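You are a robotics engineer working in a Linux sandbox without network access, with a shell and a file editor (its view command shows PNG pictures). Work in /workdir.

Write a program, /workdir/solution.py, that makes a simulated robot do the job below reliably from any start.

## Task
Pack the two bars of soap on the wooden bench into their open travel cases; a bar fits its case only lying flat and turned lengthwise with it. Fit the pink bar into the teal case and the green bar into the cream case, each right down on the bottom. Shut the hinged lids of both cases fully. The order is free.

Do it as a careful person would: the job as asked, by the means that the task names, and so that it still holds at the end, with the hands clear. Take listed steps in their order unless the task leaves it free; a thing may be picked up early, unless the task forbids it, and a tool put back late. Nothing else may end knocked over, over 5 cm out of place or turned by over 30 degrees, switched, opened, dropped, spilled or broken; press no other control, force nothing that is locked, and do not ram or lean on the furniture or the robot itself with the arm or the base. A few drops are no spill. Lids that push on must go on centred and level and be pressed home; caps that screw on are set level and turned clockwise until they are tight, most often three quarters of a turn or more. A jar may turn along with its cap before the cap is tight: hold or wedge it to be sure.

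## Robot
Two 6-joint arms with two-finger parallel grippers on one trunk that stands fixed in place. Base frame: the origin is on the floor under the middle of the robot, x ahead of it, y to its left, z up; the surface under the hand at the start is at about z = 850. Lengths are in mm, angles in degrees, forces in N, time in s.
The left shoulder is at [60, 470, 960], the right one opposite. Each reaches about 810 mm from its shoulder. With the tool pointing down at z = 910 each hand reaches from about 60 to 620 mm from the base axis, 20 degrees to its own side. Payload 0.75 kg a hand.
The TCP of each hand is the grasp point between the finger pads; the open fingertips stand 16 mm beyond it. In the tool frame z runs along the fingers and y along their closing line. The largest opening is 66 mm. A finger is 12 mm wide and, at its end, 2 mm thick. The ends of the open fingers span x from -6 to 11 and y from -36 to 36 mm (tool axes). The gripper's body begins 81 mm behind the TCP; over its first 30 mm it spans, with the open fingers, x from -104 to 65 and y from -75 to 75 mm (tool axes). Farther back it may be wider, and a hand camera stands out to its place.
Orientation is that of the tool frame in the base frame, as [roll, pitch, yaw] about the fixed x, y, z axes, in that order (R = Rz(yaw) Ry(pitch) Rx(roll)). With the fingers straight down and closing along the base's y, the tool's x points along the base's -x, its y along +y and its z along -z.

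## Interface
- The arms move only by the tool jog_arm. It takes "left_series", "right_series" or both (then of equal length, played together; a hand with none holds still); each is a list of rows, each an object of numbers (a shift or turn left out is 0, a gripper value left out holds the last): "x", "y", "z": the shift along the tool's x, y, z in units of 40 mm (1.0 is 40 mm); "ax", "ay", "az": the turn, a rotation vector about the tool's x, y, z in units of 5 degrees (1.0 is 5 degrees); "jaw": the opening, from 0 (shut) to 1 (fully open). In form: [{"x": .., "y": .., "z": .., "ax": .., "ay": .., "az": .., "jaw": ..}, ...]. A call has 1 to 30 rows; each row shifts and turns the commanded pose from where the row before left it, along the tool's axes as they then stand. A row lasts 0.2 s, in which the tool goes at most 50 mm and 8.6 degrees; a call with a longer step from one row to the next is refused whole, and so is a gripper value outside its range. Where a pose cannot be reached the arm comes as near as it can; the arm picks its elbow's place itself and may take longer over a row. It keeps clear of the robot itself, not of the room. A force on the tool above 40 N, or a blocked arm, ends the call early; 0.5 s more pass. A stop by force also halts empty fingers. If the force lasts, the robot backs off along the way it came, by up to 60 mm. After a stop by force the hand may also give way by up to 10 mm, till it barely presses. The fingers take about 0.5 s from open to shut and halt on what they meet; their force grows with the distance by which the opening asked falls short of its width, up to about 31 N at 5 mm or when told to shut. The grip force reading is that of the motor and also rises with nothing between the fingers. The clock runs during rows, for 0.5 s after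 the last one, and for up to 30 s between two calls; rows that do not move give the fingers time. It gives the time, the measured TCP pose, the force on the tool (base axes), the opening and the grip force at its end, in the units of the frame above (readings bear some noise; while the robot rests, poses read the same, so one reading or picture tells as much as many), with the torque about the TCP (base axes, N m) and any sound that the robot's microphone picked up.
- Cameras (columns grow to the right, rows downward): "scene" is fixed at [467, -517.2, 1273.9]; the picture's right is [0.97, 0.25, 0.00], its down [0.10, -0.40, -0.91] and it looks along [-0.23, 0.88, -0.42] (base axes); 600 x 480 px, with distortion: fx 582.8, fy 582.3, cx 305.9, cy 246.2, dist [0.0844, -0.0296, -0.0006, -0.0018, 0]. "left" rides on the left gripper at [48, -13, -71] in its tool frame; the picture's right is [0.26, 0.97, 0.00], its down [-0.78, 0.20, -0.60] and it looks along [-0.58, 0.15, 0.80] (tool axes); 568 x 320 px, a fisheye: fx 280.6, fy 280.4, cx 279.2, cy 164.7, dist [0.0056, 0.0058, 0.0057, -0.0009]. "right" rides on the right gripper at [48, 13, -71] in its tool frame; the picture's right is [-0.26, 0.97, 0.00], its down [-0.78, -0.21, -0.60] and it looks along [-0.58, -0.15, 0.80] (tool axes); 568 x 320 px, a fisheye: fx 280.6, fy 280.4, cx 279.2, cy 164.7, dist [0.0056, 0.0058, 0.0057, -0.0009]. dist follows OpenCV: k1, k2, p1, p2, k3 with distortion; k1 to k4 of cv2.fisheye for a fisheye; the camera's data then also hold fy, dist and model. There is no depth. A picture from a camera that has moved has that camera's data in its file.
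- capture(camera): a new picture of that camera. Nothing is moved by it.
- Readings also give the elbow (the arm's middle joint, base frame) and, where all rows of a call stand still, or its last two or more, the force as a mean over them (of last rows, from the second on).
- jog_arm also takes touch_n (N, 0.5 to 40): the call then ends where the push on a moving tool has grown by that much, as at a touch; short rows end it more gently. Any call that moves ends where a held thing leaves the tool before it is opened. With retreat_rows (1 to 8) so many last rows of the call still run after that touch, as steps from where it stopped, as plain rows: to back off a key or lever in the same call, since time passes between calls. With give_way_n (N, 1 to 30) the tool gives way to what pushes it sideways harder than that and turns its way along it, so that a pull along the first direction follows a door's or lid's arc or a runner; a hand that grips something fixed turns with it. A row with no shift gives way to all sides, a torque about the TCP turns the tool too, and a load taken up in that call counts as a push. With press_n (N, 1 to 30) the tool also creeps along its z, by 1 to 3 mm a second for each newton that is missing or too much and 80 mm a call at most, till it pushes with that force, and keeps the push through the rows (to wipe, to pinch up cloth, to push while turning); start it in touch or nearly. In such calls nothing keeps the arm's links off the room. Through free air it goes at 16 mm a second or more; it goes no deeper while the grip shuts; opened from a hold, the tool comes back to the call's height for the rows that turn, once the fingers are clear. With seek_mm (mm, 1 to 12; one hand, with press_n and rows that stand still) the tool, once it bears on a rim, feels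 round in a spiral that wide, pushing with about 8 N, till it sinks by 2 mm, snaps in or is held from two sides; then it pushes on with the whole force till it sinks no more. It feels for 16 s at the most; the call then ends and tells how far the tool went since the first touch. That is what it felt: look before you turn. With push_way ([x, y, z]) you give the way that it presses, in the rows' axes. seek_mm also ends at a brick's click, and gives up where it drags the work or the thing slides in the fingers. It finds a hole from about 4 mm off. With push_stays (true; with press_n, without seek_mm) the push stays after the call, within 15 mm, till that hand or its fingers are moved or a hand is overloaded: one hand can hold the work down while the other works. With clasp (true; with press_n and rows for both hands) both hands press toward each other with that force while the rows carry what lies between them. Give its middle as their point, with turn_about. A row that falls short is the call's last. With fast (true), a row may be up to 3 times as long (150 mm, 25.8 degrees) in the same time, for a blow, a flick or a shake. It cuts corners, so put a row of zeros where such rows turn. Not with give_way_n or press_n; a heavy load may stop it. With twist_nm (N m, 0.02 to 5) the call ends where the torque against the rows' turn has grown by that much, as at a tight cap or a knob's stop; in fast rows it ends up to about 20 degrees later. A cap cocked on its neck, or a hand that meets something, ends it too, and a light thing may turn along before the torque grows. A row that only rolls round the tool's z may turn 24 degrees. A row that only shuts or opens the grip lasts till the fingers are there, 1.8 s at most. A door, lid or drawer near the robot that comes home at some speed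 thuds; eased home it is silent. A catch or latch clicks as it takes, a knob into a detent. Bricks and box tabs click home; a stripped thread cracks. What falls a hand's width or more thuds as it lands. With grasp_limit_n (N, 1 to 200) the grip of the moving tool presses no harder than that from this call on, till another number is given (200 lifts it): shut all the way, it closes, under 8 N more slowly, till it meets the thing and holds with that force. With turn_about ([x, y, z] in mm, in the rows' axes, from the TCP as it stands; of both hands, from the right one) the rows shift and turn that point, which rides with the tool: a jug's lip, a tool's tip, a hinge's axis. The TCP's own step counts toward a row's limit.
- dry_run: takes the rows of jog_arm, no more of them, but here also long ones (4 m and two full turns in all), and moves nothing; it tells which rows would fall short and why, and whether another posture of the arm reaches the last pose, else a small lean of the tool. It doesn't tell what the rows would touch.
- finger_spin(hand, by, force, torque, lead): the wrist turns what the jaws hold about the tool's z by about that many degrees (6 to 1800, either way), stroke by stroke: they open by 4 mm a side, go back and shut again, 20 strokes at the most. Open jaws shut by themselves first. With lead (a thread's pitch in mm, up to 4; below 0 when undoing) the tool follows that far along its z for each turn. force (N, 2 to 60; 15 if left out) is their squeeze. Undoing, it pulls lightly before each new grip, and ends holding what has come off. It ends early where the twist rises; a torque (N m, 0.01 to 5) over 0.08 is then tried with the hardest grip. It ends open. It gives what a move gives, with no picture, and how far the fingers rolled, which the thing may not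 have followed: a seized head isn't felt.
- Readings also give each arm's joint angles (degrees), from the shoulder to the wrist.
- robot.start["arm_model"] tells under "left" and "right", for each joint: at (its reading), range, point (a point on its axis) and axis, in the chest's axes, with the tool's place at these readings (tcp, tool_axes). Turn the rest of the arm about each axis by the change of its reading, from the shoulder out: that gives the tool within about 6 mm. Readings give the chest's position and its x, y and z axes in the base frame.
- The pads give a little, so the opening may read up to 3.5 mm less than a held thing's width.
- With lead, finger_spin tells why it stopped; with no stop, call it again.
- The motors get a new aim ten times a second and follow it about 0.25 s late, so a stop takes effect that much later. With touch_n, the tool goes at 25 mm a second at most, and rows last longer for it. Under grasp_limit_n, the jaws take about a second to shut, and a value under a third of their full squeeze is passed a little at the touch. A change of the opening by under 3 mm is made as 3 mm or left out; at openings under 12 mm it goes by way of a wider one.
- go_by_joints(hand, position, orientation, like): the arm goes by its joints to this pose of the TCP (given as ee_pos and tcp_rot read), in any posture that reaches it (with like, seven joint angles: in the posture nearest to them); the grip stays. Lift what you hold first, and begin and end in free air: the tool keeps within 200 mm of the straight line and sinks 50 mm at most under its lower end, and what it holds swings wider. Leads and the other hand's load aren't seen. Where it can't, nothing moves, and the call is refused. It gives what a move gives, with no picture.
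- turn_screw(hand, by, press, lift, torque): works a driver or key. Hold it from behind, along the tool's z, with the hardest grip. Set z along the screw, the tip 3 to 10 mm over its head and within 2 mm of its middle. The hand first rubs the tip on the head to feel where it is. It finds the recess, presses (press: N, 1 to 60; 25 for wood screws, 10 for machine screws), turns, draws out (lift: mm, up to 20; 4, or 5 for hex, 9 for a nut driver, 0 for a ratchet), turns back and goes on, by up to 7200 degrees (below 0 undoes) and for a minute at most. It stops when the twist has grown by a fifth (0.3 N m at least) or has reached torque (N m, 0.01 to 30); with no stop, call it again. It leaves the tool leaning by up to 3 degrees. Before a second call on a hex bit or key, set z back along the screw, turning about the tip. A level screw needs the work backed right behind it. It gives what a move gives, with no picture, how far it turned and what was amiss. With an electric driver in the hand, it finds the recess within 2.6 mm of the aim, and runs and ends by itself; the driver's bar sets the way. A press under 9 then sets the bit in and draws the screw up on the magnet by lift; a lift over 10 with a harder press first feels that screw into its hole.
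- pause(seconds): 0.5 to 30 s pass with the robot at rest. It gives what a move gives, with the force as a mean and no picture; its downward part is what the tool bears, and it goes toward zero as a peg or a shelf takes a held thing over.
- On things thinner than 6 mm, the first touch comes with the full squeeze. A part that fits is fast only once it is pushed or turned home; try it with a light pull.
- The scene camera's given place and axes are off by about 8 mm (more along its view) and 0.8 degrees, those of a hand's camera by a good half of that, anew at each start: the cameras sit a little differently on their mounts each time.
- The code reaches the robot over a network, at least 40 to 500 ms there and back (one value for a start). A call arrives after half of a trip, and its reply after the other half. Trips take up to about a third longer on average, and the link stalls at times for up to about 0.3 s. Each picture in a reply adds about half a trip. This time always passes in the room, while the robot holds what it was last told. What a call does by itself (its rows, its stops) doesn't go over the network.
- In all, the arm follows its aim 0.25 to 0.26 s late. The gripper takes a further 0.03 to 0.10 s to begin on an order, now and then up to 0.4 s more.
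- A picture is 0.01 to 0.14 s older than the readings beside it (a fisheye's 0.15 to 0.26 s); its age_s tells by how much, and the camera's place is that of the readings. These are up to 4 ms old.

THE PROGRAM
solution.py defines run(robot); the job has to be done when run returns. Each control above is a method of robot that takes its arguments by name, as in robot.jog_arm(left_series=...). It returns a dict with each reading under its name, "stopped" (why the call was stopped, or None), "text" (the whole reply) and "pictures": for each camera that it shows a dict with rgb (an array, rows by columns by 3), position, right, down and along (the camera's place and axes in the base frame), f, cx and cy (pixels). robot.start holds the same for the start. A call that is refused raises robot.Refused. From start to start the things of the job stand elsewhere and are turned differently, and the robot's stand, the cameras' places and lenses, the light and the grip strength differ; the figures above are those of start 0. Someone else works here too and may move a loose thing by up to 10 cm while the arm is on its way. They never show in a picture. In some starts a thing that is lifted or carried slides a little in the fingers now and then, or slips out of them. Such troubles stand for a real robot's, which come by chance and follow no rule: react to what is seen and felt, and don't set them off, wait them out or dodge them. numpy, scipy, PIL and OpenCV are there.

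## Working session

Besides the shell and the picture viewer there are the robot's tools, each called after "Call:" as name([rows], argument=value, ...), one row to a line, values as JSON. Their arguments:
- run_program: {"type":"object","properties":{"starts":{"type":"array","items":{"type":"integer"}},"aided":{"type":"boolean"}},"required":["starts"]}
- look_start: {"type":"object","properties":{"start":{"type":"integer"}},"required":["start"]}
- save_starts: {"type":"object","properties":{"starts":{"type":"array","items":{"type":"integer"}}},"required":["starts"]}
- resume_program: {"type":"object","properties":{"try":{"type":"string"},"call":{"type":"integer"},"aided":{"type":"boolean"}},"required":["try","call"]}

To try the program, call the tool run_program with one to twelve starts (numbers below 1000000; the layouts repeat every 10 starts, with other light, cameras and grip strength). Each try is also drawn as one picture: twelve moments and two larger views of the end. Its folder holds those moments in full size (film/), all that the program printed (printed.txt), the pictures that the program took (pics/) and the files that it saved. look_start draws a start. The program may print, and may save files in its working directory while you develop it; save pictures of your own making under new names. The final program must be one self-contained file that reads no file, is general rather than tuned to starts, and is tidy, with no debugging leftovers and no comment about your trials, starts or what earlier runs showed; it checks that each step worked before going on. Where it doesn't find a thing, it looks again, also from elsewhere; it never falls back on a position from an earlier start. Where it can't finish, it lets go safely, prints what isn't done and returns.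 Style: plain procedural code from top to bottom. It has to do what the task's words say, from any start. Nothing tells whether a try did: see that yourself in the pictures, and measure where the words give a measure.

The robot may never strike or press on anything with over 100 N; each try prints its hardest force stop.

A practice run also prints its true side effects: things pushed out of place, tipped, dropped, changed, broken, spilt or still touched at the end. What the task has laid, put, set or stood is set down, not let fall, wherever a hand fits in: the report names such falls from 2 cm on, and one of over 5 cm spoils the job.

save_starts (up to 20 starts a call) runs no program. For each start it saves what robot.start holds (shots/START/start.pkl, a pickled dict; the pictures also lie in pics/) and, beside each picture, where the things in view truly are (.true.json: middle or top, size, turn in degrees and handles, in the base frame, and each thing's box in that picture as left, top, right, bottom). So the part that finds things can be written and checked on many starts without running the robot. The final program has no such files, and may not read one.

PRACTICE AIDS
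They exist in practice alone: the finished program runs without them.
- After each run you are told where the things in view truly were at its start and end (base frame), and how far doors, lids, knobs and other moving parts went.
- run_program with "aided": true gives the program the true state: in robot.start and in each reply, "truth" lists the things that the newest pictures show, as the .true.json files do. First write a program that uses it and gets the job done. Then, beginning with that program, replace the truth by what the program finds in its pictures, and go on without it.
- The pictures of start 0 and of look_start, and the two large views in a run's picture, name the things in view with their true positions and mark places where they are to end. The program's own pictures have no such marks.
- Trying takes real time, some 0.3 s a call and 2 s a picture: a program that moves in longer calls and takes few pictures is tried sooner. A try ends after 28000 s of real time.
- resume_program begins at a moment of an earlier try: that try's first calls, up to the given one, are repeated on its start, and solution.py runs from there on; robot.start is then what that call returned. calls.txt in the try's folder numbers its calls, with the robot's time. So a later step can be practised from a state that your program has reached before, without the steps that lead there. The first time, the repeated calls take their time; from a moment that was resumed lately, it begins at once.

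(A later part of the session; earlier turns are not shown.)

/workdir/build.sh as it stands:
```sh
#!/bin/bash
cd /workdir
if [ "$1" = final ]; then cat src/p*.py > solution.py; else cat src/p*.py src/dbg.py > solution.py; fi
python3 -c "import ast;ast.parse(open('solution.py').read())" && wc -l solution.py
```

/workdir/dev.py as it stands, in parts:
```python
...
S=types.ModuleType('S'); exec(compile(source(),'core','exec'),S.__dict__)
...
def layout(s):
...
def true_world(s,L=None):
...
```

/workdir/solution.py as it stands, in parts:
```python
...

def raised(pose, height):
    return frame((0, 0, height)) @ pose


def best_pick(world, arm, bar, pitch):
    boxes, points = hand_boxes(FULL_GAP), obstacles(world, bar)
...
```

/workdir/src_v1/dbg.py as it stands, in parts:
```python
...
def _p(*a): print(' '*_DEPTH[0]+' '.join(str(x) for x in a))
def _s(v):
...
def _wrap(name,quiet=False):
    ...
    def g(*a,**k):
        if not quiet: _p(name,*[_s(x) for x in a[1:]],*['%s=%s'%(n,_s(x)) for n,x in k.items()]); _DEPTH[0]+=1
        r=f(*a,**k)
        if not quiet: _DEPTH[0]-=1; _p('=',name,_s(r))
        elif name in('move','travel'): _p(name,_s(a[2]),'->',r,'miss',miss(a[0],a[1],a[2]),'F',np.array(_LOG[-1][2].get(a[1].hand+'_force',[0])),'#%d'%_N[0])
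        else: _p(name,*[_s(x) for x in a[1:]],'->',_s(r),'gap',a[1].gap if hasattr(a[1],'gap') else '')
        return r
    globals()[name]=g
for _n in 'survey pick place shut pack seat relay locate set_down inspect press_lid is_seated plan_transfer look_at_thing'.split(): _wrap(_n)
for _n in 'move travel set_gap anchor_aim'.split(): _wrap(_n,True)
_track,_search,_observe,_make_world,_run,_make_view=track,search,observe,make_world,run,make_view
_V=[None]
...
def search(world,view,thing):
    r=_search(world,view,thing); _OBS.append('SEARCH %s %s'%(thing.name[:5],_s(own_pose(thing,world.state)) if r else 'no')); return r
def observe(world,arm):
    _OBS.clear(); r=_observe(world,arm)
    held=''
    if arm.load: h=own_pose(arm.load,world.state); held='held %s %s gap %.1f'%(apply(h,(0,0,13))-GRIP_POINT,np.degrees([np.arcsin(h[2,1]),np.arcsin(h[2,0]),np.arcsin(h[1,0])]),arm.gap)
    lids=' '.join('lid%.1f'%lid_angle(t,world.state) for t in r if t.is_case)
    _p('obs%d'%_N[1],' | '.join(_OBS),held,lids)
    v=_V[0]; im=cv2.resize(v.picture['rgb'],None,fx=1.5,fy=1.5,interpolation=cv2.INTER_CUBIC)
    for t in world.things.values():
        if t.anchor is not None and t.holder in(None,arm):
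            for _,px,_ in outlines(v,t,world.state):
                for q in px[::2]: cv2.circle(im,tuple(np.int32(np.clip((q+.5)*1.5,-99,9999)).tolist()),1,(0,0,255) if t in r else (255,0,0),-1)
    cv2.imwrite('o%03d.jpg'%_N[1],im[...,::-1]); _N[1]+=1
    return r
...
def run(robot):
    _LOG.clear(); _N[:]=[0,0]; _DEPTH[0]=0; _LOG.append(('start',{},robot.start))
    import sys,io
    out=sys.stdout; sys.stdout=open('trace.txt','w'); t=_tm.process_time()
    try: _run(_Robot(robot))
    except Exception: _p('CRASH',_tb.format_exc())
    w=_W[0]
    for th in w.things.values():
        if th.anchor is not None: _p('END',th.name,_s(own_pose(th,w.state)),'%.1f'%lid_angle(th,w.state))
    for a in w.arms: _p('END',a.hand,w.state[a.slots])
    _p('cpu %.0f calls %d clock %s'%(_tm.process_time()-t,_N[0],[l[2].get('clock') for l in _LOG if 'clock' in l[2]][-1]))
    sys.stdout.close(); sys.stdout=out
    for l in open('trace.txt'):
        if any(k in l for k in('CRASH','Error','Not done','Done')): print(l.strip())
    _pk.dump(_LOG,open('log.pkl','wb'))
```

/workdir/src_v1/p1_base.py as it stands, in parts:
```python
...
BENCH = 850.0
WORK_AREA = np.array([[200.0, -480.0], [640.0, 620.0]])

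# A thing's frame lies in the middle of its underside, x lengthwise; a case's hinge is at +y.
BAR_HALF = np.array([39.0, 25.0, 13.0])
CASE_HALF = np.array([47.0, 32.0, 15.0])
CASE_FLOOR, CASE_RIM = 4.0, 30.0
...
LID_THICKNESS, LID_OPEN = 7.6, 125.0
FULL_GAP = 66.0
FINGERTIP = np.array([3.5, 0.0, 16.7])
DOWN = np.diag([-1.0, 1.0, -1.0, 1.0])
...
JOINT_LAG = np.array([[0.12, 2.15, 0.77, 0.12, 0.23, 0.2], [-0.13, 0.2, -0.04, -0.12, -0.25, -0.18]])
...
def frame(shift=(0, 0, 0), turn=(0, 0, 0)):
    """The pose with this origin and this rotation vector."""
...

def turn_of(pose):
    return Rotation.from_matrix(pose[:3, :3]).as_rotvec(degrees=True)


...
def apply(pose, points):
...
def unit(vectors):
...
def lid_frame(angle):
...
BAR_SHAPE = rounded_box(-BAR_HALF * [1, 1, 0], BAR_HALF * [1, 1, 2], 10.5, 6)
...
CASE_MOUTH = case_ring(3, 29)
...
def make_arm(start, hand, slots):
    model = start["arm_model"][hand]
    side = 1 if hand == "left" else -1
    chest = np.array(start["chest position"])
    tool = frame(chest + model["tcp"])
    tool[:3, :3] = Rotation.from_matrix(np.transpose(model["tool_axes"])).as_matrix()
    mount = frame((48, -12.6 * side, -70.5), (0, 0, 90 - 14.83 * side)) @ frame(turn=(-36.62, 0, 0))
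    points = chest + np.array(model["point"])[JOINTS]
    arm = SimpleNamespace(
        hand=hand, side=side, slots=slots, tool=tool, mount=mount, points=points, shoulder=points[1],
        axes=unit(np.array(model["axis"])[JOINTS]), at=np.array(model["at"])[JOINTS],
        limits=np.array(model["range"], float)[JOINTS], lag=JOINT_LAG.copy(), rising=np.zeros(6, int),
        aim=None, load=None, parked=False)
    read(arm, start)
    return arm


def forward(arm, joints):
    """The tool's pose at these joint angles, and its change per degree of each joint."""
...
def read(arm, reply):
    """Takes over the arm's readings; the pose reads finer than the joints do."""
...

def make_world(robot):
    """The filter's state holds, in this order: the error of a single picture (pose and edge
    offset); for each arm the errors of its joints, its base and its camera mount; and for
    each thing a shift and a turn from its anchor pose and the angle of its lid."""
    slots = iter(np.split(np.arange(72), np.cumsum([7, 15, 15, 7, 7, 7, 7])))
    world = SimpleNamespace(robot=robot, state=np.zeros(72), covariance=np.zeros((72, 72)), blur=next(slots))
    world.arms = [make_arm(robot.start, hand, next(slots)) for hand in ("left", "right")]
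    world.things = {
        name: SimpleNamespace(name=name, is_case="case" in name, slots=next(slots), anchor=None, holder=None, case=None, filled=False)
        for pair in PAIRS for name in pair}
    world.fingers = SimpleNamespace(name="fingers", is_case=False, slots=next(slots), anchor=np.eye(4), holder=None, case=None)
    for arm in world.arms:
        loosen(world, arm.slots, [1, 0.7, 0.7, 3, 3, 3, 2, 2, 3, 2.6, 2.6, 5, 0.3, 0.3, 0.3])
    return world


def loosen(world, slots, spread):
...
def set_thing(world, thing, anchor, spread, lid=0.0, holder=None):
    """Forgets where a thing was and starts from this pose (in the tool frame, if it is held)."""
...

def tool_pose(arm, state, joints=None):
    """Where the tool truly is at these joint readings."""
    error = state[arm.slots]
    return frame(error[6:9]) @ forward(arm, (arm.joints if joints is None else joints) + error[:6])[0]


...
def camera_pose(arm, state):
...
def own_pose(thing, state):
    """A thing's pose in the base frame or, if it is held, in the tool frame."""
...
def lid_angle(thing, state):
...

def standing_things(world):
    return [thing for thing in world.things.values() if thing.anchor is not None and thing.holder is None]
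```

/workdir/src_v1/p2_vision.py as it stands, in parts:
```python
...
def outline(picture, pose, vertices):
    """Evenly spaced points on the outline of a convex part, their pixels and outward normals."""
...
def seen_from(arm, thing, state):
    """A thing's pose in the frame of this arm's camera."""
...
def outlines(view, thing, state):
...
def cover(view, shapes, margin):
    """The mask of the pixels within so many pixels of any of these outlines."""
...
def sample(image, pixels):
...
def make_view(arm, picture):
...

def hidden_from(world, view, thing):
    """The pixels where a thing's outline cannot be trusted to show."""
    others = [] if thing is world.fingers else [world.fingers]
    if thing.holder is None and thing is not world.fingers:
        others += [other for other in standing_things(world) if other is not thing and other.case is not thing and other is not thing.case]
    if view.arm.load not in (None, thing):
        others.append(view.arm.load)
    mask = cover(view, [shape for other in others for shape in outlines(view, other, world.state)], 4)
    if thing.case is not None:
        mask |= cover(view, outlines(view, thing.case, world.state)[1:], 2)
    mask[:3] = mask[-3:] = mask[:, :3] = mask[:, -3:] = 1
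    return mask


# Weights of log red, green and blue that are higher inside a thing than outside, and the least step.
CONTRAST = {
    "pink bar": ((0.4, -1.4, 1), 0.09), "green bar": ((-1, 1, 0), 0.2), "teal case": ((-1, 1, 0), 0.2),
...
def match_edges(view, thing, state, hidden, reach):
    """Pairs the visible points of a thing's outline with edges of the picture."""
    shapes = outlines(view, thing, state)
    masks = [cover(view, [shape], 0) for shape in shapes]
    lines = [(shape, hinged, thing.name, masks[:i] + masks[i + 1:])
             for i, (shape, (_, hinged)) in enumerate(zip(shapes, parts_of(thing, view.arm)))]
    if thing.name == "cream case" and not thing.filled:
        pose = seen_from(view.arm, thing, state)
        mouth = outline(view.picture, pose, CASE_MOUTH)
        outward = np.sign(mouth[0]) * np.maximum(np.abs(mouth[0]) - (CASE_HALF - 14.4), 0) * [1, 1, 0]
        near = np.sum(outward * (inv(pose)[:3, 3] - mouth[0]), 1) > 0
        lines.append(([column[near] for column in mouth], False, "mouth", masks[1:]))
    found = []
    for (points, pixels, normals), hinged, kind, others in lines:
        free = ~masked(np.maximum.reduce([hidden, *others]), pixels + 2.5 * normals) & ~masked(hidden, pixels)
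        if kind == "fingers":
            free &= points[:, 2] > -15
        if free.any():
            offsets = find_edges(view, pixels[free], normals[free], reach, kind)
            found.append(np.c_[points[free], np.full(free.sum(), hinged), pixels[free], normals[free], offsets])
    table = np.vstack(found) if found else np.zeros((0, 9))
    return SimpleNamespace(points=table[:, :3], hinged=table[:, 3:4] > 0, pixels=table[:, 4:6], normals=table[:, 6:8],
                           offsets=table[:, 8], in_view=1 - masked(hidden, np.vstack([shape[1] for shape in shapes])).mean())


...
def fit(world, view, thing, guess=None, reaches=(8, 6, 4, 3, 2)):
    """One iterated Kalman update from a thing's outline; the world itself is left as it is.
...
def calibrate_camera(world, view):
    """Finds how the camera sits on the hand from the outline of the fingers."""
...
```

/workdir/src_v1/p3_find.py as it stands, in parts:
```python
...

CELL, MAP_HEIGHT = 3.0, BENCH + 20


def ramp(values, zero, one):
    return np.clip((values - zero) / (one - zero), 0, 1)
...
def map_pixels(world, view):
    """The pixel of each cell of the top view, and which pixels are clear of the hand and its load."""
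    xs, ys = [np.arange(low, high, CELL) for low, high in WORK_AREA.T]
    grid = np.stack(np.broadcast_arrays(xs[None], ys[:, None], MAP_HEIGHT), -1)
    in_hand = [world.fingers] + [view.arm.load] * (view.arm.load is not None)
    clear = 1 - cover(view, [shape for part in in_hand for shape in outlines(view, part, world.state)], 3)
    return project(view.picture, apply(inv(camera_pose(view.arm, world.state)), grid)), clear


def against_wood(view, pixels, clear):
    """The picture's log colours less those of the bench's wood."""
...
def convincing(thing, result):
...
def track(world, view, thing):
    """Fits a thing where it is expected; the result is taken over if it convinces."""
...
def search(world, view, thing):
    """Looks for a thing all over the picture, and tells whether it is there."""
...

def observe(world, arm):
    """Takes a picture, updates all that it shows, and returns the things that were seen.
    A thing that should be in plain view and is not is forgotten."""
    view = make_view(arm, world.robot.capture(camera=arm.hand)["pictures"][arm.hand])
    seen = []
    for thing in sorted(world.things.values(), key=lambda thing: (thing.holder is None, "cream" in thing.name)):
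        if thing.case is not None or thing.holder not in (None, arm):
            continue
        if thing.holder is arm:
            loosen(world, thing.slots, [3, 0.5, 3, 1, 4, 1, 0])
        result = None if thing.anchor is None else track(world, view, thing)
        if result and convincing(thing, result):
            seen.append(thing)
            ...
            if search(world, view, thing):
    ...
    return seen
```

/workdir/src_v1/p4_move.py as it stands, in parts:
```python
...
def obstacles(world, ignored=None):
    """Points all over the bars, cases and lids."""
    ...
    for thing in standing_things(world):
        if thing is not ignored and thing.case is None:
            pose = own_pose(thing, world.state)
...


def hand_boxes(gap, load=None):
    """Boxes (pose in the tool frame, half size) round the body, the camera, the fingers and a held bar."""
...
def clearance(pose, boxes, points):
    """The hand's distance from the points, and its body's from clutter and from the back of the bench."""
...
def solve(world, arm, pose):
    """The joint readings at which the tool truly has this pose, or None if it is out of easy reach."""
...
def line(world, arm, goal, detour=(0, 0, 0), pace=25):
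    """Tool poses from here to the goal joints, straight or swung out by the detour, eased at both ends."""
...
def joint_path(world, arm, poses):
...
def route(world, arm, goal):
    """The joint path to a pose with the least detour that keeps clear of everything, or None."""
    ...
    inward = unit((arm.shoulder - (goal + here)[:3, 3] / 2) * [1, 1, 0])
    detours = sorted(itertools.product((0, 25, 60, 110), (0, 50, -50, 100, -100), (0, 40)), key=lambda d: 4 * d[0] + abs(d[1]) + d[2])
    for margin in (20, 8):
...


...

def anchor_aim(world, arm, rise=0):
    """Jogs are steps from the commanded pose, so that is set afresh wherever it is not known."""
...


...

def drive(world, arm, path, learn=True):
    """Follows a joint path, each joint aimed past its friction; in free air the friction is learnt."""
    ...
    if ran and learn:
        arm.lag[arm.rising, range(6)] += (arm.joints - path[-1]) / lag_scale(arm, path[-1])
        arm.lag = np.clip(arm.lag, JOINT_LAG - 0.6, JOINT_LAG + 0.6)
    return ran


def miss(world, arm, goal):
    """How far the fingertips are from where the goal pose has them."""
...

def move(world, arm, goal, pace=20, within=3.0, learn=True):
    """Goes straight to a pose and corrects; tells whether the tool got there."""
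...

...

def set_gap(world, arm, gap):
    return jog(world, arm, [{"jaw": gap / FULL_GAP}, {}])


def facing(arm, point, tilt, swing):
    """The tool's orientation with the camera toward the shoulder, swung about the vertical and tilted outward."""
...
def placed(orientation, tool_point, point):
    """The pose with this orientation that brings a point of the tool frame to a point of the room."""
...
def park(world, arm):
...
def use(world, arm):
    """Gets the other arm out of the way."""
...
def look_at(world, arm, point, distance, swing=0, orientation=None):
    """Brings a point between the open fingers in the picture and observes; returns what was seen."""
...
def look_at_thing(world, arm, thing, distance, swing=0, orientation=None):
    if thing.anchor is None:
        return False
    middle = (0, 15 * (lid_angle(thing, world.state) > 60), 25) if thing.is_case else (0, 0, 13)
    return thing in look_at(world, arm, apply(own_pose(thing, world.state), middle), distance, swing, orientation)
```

View /workdir/pics/m.png

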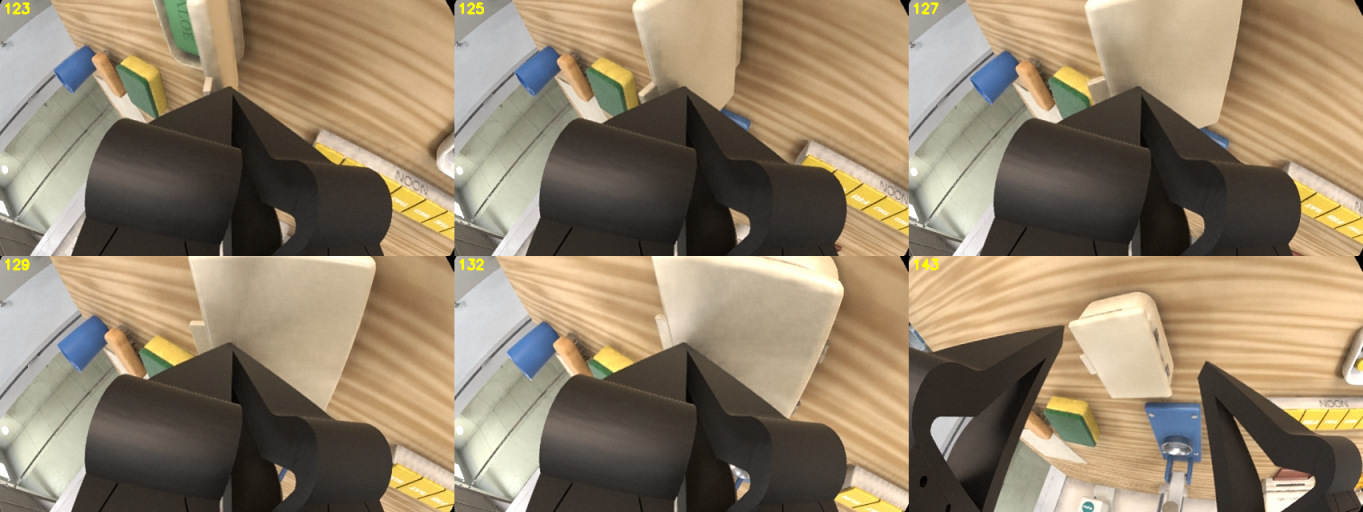

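```bash
cd /workdir && python3 - <<'EOF'
import re
def sub(f,a,b,n=1):
    s=open(f).read(); assert s.count(a)>=1,(f,a); open(f,'w').write(s.replace(a,b) if n==0 else s.replace(a,b,n))
f='src/p1_base.py'
sub(f,'''    world.things = {
        name: SimpleNamespace(name=name, is_case="case" in name, slots=next(slots), anchor=None, holder=None, case=None, filled=False)
        for pair in PAIRS for name in pair}
    world.fingers = SimpleNamespace(name="fingers", is_case=False, slots=next(slots), anchor=np.eye(4), holder=None, case=None)
''','''    world.things = {name: make_thing(name, next(slots)) for pair in PAIRS for name in pair}
    for bar, case in PAIRS:
        world.things[bar].case = world.things[case]
    world.fingers = make_thing("fingers", next(slots))
    world.fingers.anchor = np.eye(4)
    world.bare = np.zeros(MAP_GRID.shape[:2], np.float32)
''')
sub(f,'''def make_world(robot):''','''def make_thing(name, slots):
    """A thing without an anchor is not found yet, lost or, if it is a bar that is done, packed.
    A case that has been handled may hold its bar and have its lid at any angle."""
    return SimpleNamespace(name=name, is_case="case" in name, slots=slots, anchor=None, last_place=None,
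                           holder=None, handled=False, done=False)


def make_world(robot):''')
sub(f,'''def tool_pose(arm''','''def lose(thing, place):
    thing.anchor, thing.holder, thing.last_place = None, None, place


def tool_pose(arm''')
sub(f,'''WORK_AREA = np.array([[200.0, -480.0], [640.0, 620.0]])
''','''WORK_AREA = np.array([[200.0, -480.0], [640.0, 620.0]])
# The top view of the work area: the size of its cells, and their places (rows go with y).
CELL, MAP_HEIGHT = 3.0, BENCH + 20
MAP_GRID = np.stack(np.broadcast_arrays(*np.meshgrid(*[np.arange(*ends, CELL) for ends in WORK_AREA.T]), MAP_HEIGHT), -1)
''')
sub(f,'aim=None, load=None, parked=False)','aim=None, load=None, parked=False, heard="")')
f='src/p2_vision.py'
sub(f,'''def hidden_from(world, view, thing):
    """The pixels where a thing's outline cannot be trusted to show."""
    others = [] if thing is world.fingers else [world.fingers]
    if thing.holder is None and thing is not world.fingers:
        others += [other for other in standing_things(world) if other is not thing and other.case is not thing and other is not thing.case]
    if view.arm.load not in (None, thing):
        others.append(view.arm.load)
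    mask = cover(view, [shape for other in others for shape in outlines(view, other, world.state)], 4)
    if thing.case is not None:
        mask |= cover(view, outlines(view, thing.case, world.state)[1:], 2)
''','''def hidden_from(world, view, thing):
    """The pixels where a thing's outline cannot be trusted to show."""
    others = [] if thing is world.fingers else [world.fingers]
    if thing.holder is None and thing is not world.fingers:
        others += [other for other in standing_things(world) if other is not thing]
    if view.arm.load not in (None, thing):
        others.append(view.arm.load)
    mask = np.zeros(view.rgb.shape[:2], np.uint8)
    for other in others:
        shapes = outlines(view, other, world.state)
        if other.is_case and not thing.is_case and apart(world, thing, other) < 60:
            mouth = outline(view.picture, seen_from(view.arm, other, world.state), CASE_MOUTH)
            mask |= cover(view, shapes[:1], 0) & ~cover(view, [mouth], 0)
        else:
            mask |= cover(view, shapes, 4)
''')
sub(f,'not thing.filled','not thing.handled')
sub('src/p1_base.py','''def standing_things(world):''','''def apart(world, thing, other):
    return norm((own_pose(thing, world.state) - own_pose(other, world.state))[:2, 3])


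def standing_things(world):''')
f='src/p3_find.py'
sub(f,'''CELL, MAP_HEIGHT = 3.0, BENCH + 20


''','')
sub(f,'thing.filled','thing.handled',0)
sub(f,'''    xs, ys = [np.arange(low, high, CELL) for low, high in WORK_AREA.T]
    grid = np.stack(np.broadcast_arrays(xs[None], ys[:, None], MAP_HEIGHT), -1)
''','')
sub(f,'world.state)), grid)), clear','world.state)), MAP_GRID)), clear')
s=open(f).read(); s=s[:s.index('def observe(')]
s+='''def is_seated(world, view, bar):
    """Tells whether the picture shows a bar lying flat on the bottom of its case."""
    seat = own_pose(bar.case, world.state) @ frame((0, 0, CASE_FLOOR))
    set_thing(world, bar, seat, [4, 3, 4, 4, 4, 4, 0])
    result = fit(world, view, bar)
    lose(bar, seat[:3, 3])
    if not convincing(bar, result) or result.in_view < 0.4:
        return False
    x, y, z, roll, pitch = result.state[bar.slots[:5]]
    return abs(x) < 8 and abs(y) < 7 and z < 4 and max(abs(roll), abs(pitch)) < 6


def note_bare_wood(world, view):
    pixels, clear = map_pixels(world, view)
    eye = camera_pose(view.arm, world.state)[:3, 3]
    visible = (sample(np.float32(clear), pixels) > 0.99) & (norm(MAP_GRID - eye, axis=-1) < 2 * (eye[2] - BENCH))
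    tint = np.abs(np.diff(sample(against_wood(view, pixels, clear), pixels))).max(-1)
    world.bare[visible] = tint[visible] < 0.13


def observe(world, arm):
    """Takes a picture, updates all that it shows, and returns the things that were seen.
    A thing that should be in plain view and is not is lost."""
    view = make_view(arm, world.robot.capture(camera=arm.hand)["pictures"][arm.hand])
    seen = []
    for thing in sorted(world.things.values(), key=lambda thing: (thing.holder is None, thing.anchor is None, "cream" in thing.name)):
        if thing.holder is arm:
            loosen(world, thing.slots, [3, 0.5, 3, 1, 4, 1, 0])
            found = convincing(thing, track(world, view, thing))
        elif thing.anchor is not None:
            result = track(world, view, thing)
            found = convincing(thing, result) or result.in_view > 0.25 and search(world, view, thing)
            if not found and result.in_view > 0.7 and result.support < 0.4:
                lose(thing, own_pose(thing, world.state)[:3, 3])
        elif not thing.is_case and thing.case in seen and thing.case.handled and is_seated(world, view, thing):
            found = thing.done = True
        else:
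            found = (thing.is_case or not thing.done) and search(world, view, thing)
        seen += [thing] * bool(found)
    note_bare_wood(world, view)
    return seen
'''
open(f,'w').write(s)
f='src/p4_move.py'
sub(f,'if thing is not ignored and thing.case is None:','if thing is not ignored:')
sub(f,'key=lambda d: 4 * d[0] + abs(d[1]) + d[2])','key=lambda d: 8 * d[0] + abs(d[1]) + d[2])')
s=open(f).read()
a=s.index('def anchor_aim('); b=s.index('def drive(')
s=s[:a]+'''def anchor_aim(world, arm):
    """Jogs are steps from the commanded pose, so that is set afresh wherever it is not known."""
    here = forward(arm, arm.joints)[0]
    arm.aim = raised(here, 10)
    angles = Rotation.from_matrix(here[:3, :3]).as_euler("xyz", degrees=True)
    try:
        read(arm, world.robot.go_by_joints(hand=arm.hand, position=arm.aim[:3, 3].tolist(), orientation=angles.tolist()))
    except world.robot.Refused:
        arm.aim = here


def jog(world, arm, rows):
    """Runs rows and then lets the arm come to rest; tells whether they all ran.
    A bar that has left the fingers is lost."""
    rows = rows + [{}]
    for first in range(0, len(rows), 30):
        reply = world.robot.jog_arm(**{arm.hand + "_series": rows[first:first + 30]})
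        read(arm, reply)
        arm.heard += str(reply.get("heard", ""))
        if arm.load and (arm.gap < 42 or "left the tool" in str(reply["stopped"])):
            let_go(world, arm)
        if reply["stopped"]:
            arm.aim = None
            return False
    return True


def let_go(world, arm):
    bar, arm.load = arm.load, None
    lose(bar, np.r_[tool_pose(arm, world.state)[:2, 3], BENCH])


'''+s[b:]
s=s.replace('arm.lag[arm.rising, range(6)] += (arm.joints','arm.lag[arm.rising, range(6)] += 0.5 * (arm.joints')
s=s.replace('JOINT_LAG - 0.6, JOINT_LAG + 0.6','JOINT_LAG - 0.8, JOINT_LAG + 0.8')
a=s.index('def move('); b=s.index('def set_gap(')
s=s[:a]+'''def step(world, arm, goal, pace=20, learn=True):
    """Goes straight toward a pose, once; tells whether nothing stopped it."""
    joints = solve(world, arm, goal)
    path = joints is not None and joint_path(world, arm, line(world, arm, joints, pace=pace))
    return bool(path) and drive(world, arm, path, learn)


def move(world, arm, goal, pace=20, within=4.0):
    """Goes straight to a pose and corrects; tells whether the tool got there."""
    for _ in range(4):
        if norm(miss(world, arm, goal)) < within or not step(world, arm, goal, pace):
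            break
    return norm(miss(world, arm, goal)) < within + 2


def travel(world, arm, goal):
    """Goes to a pose by a clear way; tells whether the tool got there."""
    path = route(world, arm, goal)
    arm.parked = arm.parked and path is None
    return path is not None and drive(world, arm, path) and move(world, arm, goal, within=5)


def descend(world, arm, goal, height):
    """Goes down to so far above a pose, provided that the tool is over it."""
    here = tool_pose(arm, world.state)
    if norm((goal - here)[:2, 3]) > 10 or norm(turn_of(goal @ inv(here))) > 10:
        return False
    return move(world, arm, raised(goal, height), pace=8, within=4 if height > 10 else 2.5)


def withdraw(world, arm, height):
    """Takes the fingertips up to this height over the bench, and inward if the arm is too short."""
    here = tool_pose(arm, world.state)
    rise = BENCH + height - apply(here, FINGERTIP)[2]
    inward = unit((arm.shoulder - here[:3, 3]) * [1, 1, 0])
    goals = [frame(back * inward) @ raised(here, rise) for back in (0, 10, 20, 35, 50)]
    goals = [goal for goal in goals if solve(world, arm, goal) is not None]
    return rise < 3 or bool(goals) and step(world, arm, goals[0], pace=12)


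'''+s[b:]
s=s.replace('''def set_gap(world, arm, gap):
    return jog(world, arm, [{"jaw": gap / FULL_GAP}, {}])
''','''def set_gap(world, arm, gap):
    if abs(arm.gap - gap) > 1:
        jog(world, arm, [{"jaw": gap / FULL_GAP}, {}])
''')
s=s.replace('''    return thing in look_at(world, arm, apply(own_pose(thing, world.state), middle), distance, swing, orientation)
''','''    return look_at(world, arm, apply(own_pose(thing, world.state), middle), distance, swing, orientation)
''').replace('''    if thing.anchor is None:
        return False
    middle =''','''    if thing.anchor is None:
        return []
    middle =''')
s+='''

def locate(world, things):
    """Looks for those of the things that are lost: where they last were, and then all over the bench."""
    views = []
    for thing in things:
        if thing.last_place is not None:
            arm = min(world.arms, key=lambda arm: norm(arm.shoulder - thing.last_place) + 120 * arm.parked)
            views += [([thing], arm, thing.last_place, *view) for view in ((270, 0), (340, 45), (340, -45))]
    for (x, swing), arm, y in itertools.product(((370, 0), (300, 35), (450, -35)), world.arms[::-1], (330, 150, 0)):
        views.append((things, arm, np.array([x, y * arm.side, BENCH]), 380, swing))
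    for wanted, arm, point, distance, swing in views:
        if any(map(is_lost, wanted)) and use(world, arm):
            look_at(world, arm, point, distance, swing)
    return not any(map(is_lost, things))
'''
open(f,'w').write(s)
sub('src/p1_base.py','''def tool_pose(arm''','''def is_lost(thing):
    return thing.anchor is None and (thing.is_case or not thing.done)


def tool_pose(arm''')
sub('src/p1_base.py','''def turn_of(pose):''','''def raised(pose, height):
    return frame((0, 0, height)) @ pose


def turn_of(pose):''')
EOF
cat > src/p5_task.py <<'EOF'


# ---------------------------------------------------------------- moving a bar

CARRY_HEIGHT = 45.0
GRIP_POINT = FINGERTIP - [0, 0, 3.5]


def strain(world, arm, poses, boxes, points):
    """How awkward these poses are for an arm; infinite if it cannot take them or is not clear."""
    cost = 0.0
    for pose in poses:
        joints = solve(world, arm, pose)
        room = -1 if joints is None else clearance(pose, boxes, points)
        if room < 3:
            return np.inf
        stretch = norm(apply(pose, (0, 0, -200)) - arm.shoulder)
        cost = max(cost, max(stretch - 580, 0) + max(15 - room, 0) + 0.1 * max(abs(joints[5]) - 60, 0))
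    return cost


def cheapest(options):
    return min((option for option in options if np.isfinite(option.cost)), key=lambda option: option.cost, default=None)


def grip_pose(pitch):
    """The tool's pose in the frame of a bar that it holds across its width."""
    return frame((0, 0, BAR_HALF[2])) @ DOWN @ frame(turn=(0, -pitch, 0)) @ frame(-GRIP_POINT)


def best_grip(world, arm, bar, lying, pitch):
    """The best way to hold a bar that lies at this pose, or None."""
    boxes, points = hand_boxes(FULL_GAP), obstacles(world, bar)
    grips = [frame(turn=(0, 0, turn)) @ grip_pose(pitch) for turn in (0, 180)]
    return cheapest(SimpleNamespace(cost=strain(world, arm, [lying @ grip, raised(lying @ grip, CARRY_HEIGHT)], boxes, points), grip=grip)
                    for grip in grips)


def drop_pose(world, case, held, way):
    """The tool's pose with the held bar in the mouth of a case and the fingertips level with the rim."""
    middle = frame((0, 0, BAR_HALF[2]))
    pose = own_pose(case, world.state) @ middle @ way @ inv(held @ middle)
    return raised(pose, BENCH + CASE_RIM - apply(pose, FINGERTIP)[2])


def over(pose, held):
    """The same pose with the held bar at carrying height."""
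    return raised(pose, BENCH + CARRY_HEIGHT - apply(pose @ held, BAR_SHAPE)[:, 2].min())


def best_drop(world, arm, case, held):
    """The best way to bring a held bar into a case, level or with one end a little ahead, or None."""
    boxes, points = hand_boxes(2 * BAR_HALF[1]), obstacles(world, case)
    options = []
    for turn, slope in itertools.product((0, 180), (0, 7, -7, 14, -14)):
        way = frame(turn=(0, 0, turn)) @ frame(turn=(0, slope, 0))
        pose = drop_pose(world, case, held, way)
        cost = strain(world, arm, [pose, over(pose, held)], boxes, points) + 1.5 * abs(slope)
        options.append(SimpleNamespace(cost=cost, way=way, pose=pose))
    return cheapest(options)


def drop_options(world, case):
    """The arms and pitches of the grip with which a bar can be put into this case."""
    drops = [(arm, pitch, best_drop(world, arm, case, inv(grip_pose(pitch)))) for arm in world.arms for pitch in range(0, 40, 5)]
    return [SimpleNamespace(cost=drop.cost + 0.6 * pitch, arm=arm, pitch=pitch, drop=drop) for arm, pitch, drop in drops if drop]


def best_plan(world, bar, lying, options):
    """The best of these arms and pitches for a bar that lies at this pose, or None."""
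    grips = [(option, best_grip(world, option.arm, bar, lying, option.pitch)) for option in options]
    return cheapest(SimpleNamespace(**{**vars(option), "cost": option.cost + grip.cost, "grip": grip.grip}) for option, grip in grips if grip)


def pick(world, arm, bar, grip):
    """Takes a bar up to carrying height; tells whether it is seen in the hand there."""
    anchor = bar.anchor
    if anchor is None or bar not in look_at_thing(world, arm, bar, 190, orientation=own_pose(bar, world.state) @ grip):
        return False
    if bar.anchor is not anchor or not travel(world, arm, raised(own_pose(bar, world.state) @ grip, CARRY_HEIGHT)):
        return False
    for height in (28, 12, 0):
        if bar not in observe(world, arm) or not descend(world, arm, own_pose(bar, world.state) @ grip, height):
            return False
    grasp = tool_pose(arm, world.state)
    held = inv(grasp) @ own_pose(bar, world.state)
    held[1, 3] = 0
    set_thing(world, bar, held, [2, 1, 2, 2, 3, 3, 0], holder=arm)
    arm.load = bar
    set_gap(world, arm, 0)
    if arm.load and arm.gap > 2 * BAR_HALF[1] + 2:
        let_go(world, arm)
    return arm.load and step(world, arm, raised(grasp, CARRY_HEIGHT), pace=12) and bar in observe(world, arm) and arm.load


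def release(world, arm):
    """Opens the fingers a little, feels whether the bar has left them, and grips again if not."""
    bar = arm.load
    set_gap(world, arm, 2 * BAR_HALF[1] + 4)
    set_gap(world, arm, 2 * BAR_HALF[1] - 2.5)
    if arm.gap > 2 * BAR_HALF[1] - 1.7:
        set_gap(world, arm, 0)
    elif arm.load:
        let_go(world, arm)
    return bar.holder is None


def place(world, arm, bar):
    """Carries the held bar to its case and sets it in; tells whether it was let go there."""
    case, seen = bar.case, []
    for ahead in (75, 35, 0):
        held = arm.load and own_pose(bar, world.state)
        drop = arm.load and not is_lost(case) and best_drop(world, arm, case, held)
        if not drop:
            return False
        if travel(world, arm, frame(-ahead * own_pose(case, world.state)[:3, 1]) @ over(drop.pose, held)):
            case.handled |= not arm.load
            seen = observe(world, arm)
    for height in (14, 6, 0, 3.5):
        if not arm.load or case not in seen or bar not in seen:
            return False
        if not descend(world, arm, drop_pose(world, case, own_pose(bar, world.state), drop.way), height):
            return False
        seen = observe(world, arm)
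        if height < 5 and arm.load and case in seen and release(world, arm):
            return True
    return False


def bare_spots(world, point):
    """Poses for a bar on bare wood, the nearest to a point first."""
    bare = cv2.blur(world.bare, (41, 41), borderType=cv2.BORDER_CONSTANT)[::10, ::10] > 0.9
    places = sorted(MAP_GRID[::10, ::10][bare][:, :2], key=lambda place: norm(place - point[:2]))
    return [frame((*place, BENCH), (0, 0, yaw)) for place in places for yaw in (0, 45, 90, 135)]


def lay_down(world, arm, pitch):
    """Lays the held bar on bare wood, if possible where an arm that reaches its case can take it."""
    bar = arm.load
    withdraw(world, arm, CARRY_HEIGHT + 10)
    options = [] if is_lost(bar.case) else drop_options(world, bar.case)
    things, spots = obstacles(world), bare_spots(world, tool_pose(arm, world.state)[:3, 3])
    spots = [spot for spot in spots if norm(things - spot[:3, 3], axis=1).min() > 65]
    for useful, spot in itertools.product((True, False), spots):
        grip = arm.load and best_grip(world, arm, bar, spot, pitch)
        if grip and (not useful or best_plan(world, bar, spot, options)):
            if travel(world, arm, over(spot @ grip.grip, own_pose(bar, world.state))):
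                break
    for height in (10, 0):
        if arm.load and observe(world, arm) is not None:
            step(world, arm, raised(over(tool_pose(arm, world.state), own_pose(bar, world.state)), height - CARRY_HEIGHT), pace=8)
    if arm.load:
        let_go(world, arm)
        set_gap(world, arm, FULL_GAP)


def transfer(world, bar):
    """One try at getting a bar into its case or, if no one arm can do that, nearer to it."""
    lying = own_pose(bar, world.state)
    plan = best_plan(world, bar, lying, drop_options(world, bar.case))
    plan = plan or best_plan(world, bar, lying, [SimpleNamespace(cost=0.6 * pitch, arm=arm, pitch=pitch, drop=None)
                                                 for arm in world.arms for pitch in range(0, 40, 5)])
    if not plan or not use(world, plan.arm):
        return
    arm, anchor = plan.arm, bar.case.anchor
    if plan.drop:
        look_at_thing(world, arm, bar.case, 200, orientation=plan.drop.pose)
    if bar.case.anchor is anchor and pick(world, arm, bar, plan.grip) and plan.drop:
        bar.case.handled = True
        place(world, arm, bar)
    if arm.load:
        lay_down(world, arm, plan.pitch)
    withdraw(world, arm, 55)
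    set_gap(world, arm, FULL_GAP)
    withdraw(world, arm, 105)
    if is_lost(bar) and not is_lost(bar.case) and norm(bar.last_place - own_pose(bar.case, world.state)[:3, 3]) < 80:
        loosen(world, bar.case.slots, [2, 2, 0, 0, 0, 2, 2])
        look_at_thing(world, arm, bar.case, 200, orientation=tool_pose(arm, world.state))


# ---------------------------------------------------------------- shutting a lid

def lid_stroke(world, case, way):
    """Tool poses that bring the shut fingers down behind the lid, and on along its arc."""
    pose, tips = own_pose(case, world.state), []
    for angle in np.linspace(lid_angle(case, world.state), 0, 20):
        behind = np.clip((angle - 30) / 60, 0, 1)
        tips.append(apply(pose, apply(lid_frame(angle), (0, -55, LID_THICKNESS)) + behind * np.array([way.aside, way.behind, 0])))
    return [placed(way.orientation, FINGERTIP, tip) for tip in [tips[0] - 35 * way.orientation[:3, 2]] + tips]


def best_stroke(world, case):
    """The arm, orientation and starting place that suit this lid best, or None."""
    pose, boxes = own_pose(case, world.state), hand_boxes(0)
    others, everything = obstacles(world, case), obstacles(world)
    ways = []
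    for arm, tilt, swing, aside in itertools.product(world.arms, range(0, 60, 10), (0, 45, -45, 90, -90), (0, 30, -30)):
        orientation = facing(arm, pose[:3, 3], tilt, swing)
        lean = np.degrees(np.arcsin(orientation[:3, 2] @ pose[:3, 1]))
        cost = 0.4 * tilt + 0.5 * max(lean, 0) + 0.05 * abs(swing) + 0.15 * abs(aside) + 5 * arm.parked
        ways.append(SimpleNamespace(cost=cost, arm=arm, orientation=orientation, aside=aside))
    best = None
    for way in sorted(ways, key=lambda way: way.cost):
        if best and best.cost < way.cost:
            break
        for way.behind in range(18, 55, 4):
            poses = lid_stroke(world, case, way)
            if solve(world, way.arm, poses[1]) is None or lid_angle(case, world.state) < 60 or clearance(poses[1], boxes, everything) > 6:
                break
        way.cost += 0.3 * way.behind + strain(world, way.arm, poses[:1], boxes, everything) / 2
        way.cost += strain(world, way.arm, poses[1::3] + poses[-1:], boxes, others) if np.isfinite(way.cost) else 0
        best = cheapest([way, best or way])
    return best


def is_shut(world, arm, case):
    """Measures the lid from two sides."""
    loosen(world, case.slots, [2, 2, 0, 0, 0, 2, 6])
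    looks = [case in look_at_thing(world, arm, case, 190, swing) for swing in (30, -30)]
    return any(looks) and not is_lost(case) and lid_angle(case, world.state) < 2.5


def shut(world, case, bar):
    """One try at shutting a lid, once the bar is seen to lie right."""
    way, anchor = best_stroke(world, case), case.anchor
    if not way or not use(world, way.arm):
        return
    arm = way.arm
    seen = look_at_thing(world, arm, case, 190, orientation=way.orientation)
    if case not in seen or case.anchor is not anchor:
        return
    poses = lid_stroke(world, case, way)
    set_gap(world, arm, 0)
    if travel(world, arm, poses[0]) and move(world, arm, poses[1], pace=12):
        arm.heard = ""
        path = joint_path(world, arm, poses[2:])
        if path and drive(world, arm, path, learn=False):
            for depth in (3, 7, 12, 18):
                if "click" in arm.heard or not step(world, arm, raised(poses[-1], -depth), pace=6, learn=False):
                    break
            world.state[case.slots[6]] = 0
    withdraw(world, arm, 105 if lid_angle(case, world.state) > 30 else 70)
    set_gap(world, arm, FULL_GAP)
    case.done = is_shut(world, arm, case)


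# ---------------------------------------------------------------- the job

def run(robot):
    world = make_world(robot)
    for arm in world.arms:
        calibrate_camera(world, make_view(arm, robot.start["pictures"][arm.hand]))
    locate(world, list(world.things.values()))
    for bar_name, case_name in PAIRS:
        bar, case = world.things[bar_name], world.things[case_name]
        for _ in range(10):
            if case.done or not locate(world, [case, bar]):
                break
            if bar.done:
                shut(world, case, bar)
            else:
                transfer(world, bar)
    for arm in world.arms:
        park(world, arm)
    for bar_name, case_name in PAIRS:
        if not world.things[bar_name].done:
            print(f"Not done: the {bar_name} is not in the {case_name}.")
        if not world.things[case_name].done:
            print(f"Not done: the {case_name} is not shut.")
EOF
cat > a11.py <<'EOF'
from dev import *
for s in range(10):
    L=layout(s); w=true_world(s,L)
    for bn,cn in S.PAIRS:
        case=w.things[cn]; bar=w.things[bn]; t=time.time()
        p=S.best_plan(w,bar,L[bn],S.drop_options(w,case)); t1=time.time()
        bar.anchor=None
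        y=S.best_stroke(w,case)
        f=lambda y:'%s c%.0f tilt %.0f lean %.0f aside %d behind %d'%(y.arm.hand,y.cost,np.degrees(np.arccos(-y.orientation[2,2])),np.degrees(np.arcsin(y.orientation[:3,2]@L[cn][:3,1])),y.aside,y.behind)
        print(s,cn,p and (p.arm.hand,p.pitch,round(p.cost),np.round(np.degrees(np.arcsin(p.drop.way[2,0])))),'%.1fs'%(t1-t),'|',y and f(y),'%.1fs'%(time.time()-t1))
        w.state[case.slots[6]]=0
EOF
python3 a11.py
```

```text
0 teal case ('left', 0, 1, np.float64(0.0)) 0.3s | left c11 tilt 0 lean 0 aside 0 behind 30 0.4s
0 cream case ('right', 20, 14, np.float64(0.0)) 0.4s | left c12 tilt 10 lean -10 aside 0 behind 26 0.6s
1 teal case ('left', 0, 0, np.float64(0.0)) 0.4s | left c10 tilt 0 lean 0 aside 0 behind 34 0.5s
1 cream case ('right', 25, 29, np.float64(7.0)) 0.1s | left c20 tilt 30 lean -27 aside 0 behind 26 1.0s
2 teal case ('left', 0, 0, np.float64(0.0)) 0.4s | left c10 tilt 0 lean 0 aside 0 behind 34 0.8s
2 cream case ('right', 0, 9, np.float64(0.0)) 0.3s | right c20 tilt 10 lean 8 aside -30 behind 26 1.0s
3 teal case ('left', 0, 5, np.float64(0.0)) 0.3s | left c16 tilt 10 lean 2 aside -30 behind 22 0.8s
3 cream case ('right', 10, 6, np.float64(0.0)) 0.2s | right c16 tilt 10 lean 1 aside -30 behind 22 1.0s
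4 teal case ('left', 0, 0, np.float64(0.0)) 0.4s | left c10 tilt 0 lean 0 aside 0 behind 34 0.5s
4 cream case ('right', 10, 9, np.float64(0.0)) 0.4s | right c15 tilt 10 lean -8 aside 0 behind 26 0.8s
5 teal case ('left', 0, 8, np.float64(0.0)) 0.3s | left c12 tilt 0 lean 0 aside 0 behind 34 0.7s
5 cream case ('left', 25, 38, np.float64(0.0)) 0.3s | right c25 tilt 40 lean -1 aside 0 behind 30 0.6s
6 teal case ('left', 15, 9, np.float64(0.0)) 0.2s | left c17 tilt 20 lean -14 aside 0 behind 22 1.4s
6 cream case ('right', 0, 0, np.float64(0.0)) 0.3s | right c24 tilt 10 lean 8 aside 30 behind 26 0.5s
7 teal case ('left', 0, 2, np.float64(0.0)) 0.4s | right c18 tilt 20 lean -10 aside 0 behind 26 1.1s
7 cream case ('right', 0, 0, np.float64(0.0)) 0.3s | right c10 tilt 0 lean 0 aside 0 behind 34 0.6s
8 teal case ('left', 25, 32, np.float64(0.0)) 0.4s | left c10 tilt 0 lean 0 aside 0 behind 34 0.5s
8 cream case ('right', 0, 13, np.float64(0.0)) 0.3s | right c12 tilt 10 lean -10 aside 0 behind 26 0.5s
9 teal case ('left', 5, 3, np.float64(0.0)) 0.3s | left c13 tilt 10 lean -8 aside 0 behind 30 0.7s
9 cream case ('right', 0, 0, np.float64(0.0)) 0.4s | right c10 tilt 0 lean 0 aside 0 behind 34 0.5s
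```

```bash
cd /workdir && python3 - <<'EOF'
s=open('src/dbg.py').read()
s=s.replace("'survey pick place shut pack seat relay locate set_down inspect press_lid is_seated plan_transfer look_at_thing'","'transfer pick place shut locate lay_down release is_shut'")
s=s.replace("for _n in 'move travel set_gap anchor_aim'.split()","for _n in 'step travel set_gap anchor_aim'.split()").replace("elif name in('move','travel')","elif name in('step','travel')")
s=s.replace("_track,_search,","_is_seated=is_seated\n_track,_search,")
s=s.replace("def observe(world,arm):\n    _OBS.clear();","""def is_seated(world,view,bar):
    box=[]; f=globals()['fit']; globals()['fit']=lambda *a,**k:(box.append(f(*a,**k)),box[-1])[1]
    r=_is_seated(world,view,bar); globals()['fit']=f; q=box[0]
    _OBS.append('SEATED %s %.2f/%.2f/%.1f %s'%(r,q.in_view,q.support,q.surprise,q.state[bar.slots[:6]] if q.support else '')); return r
def _snap(w):
    r=w.robot; w.robot=None; b=_pk.dumps(w); w.robot=r; return b
_SNAPS=[]
def observe(world,arm):
    _SNAPS.append((_N[0]+1,arm.hand,_snap(world)))
    _OBS.clear();""")
s=s.replace("_LOG.clear();","_LOG.clear(); _SNAPS.clear();").replace("_pk.dump(_LOG,open('log.pkl','wb'))","_pk.dump(_LOG,open('log.pkl','wb')); _pk.dump(_SNAPS,open('snaps.pkl','wb'))")
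s=s.replace("_OBS.append('SEARCH %s %s'%(thing.name[:5],_s(own_pose(thing,world.state)) if r else 'no'))","_OBS.append('FOUND %s %s'%(thing.name[:5],_s(own_pose(thing,world.state))) if r else 'no '+thing.name[:5])")
s=s.replace("_p('obs%d'%_N[1],","_p('obs%d #%d'%(_N[1],_N[0]),")
s=s.replace("if any(k in l for k in('CRASH','Error','Not done','Done'))","if any(k in l for k in('CRASH','Error','Not done','Done','STOPPED','lay_down r','lay_down l','cpu'))")
open('src/dbg.py','w').write(s)
EOF
./build.sh
```

```text
1255 solution.py
```

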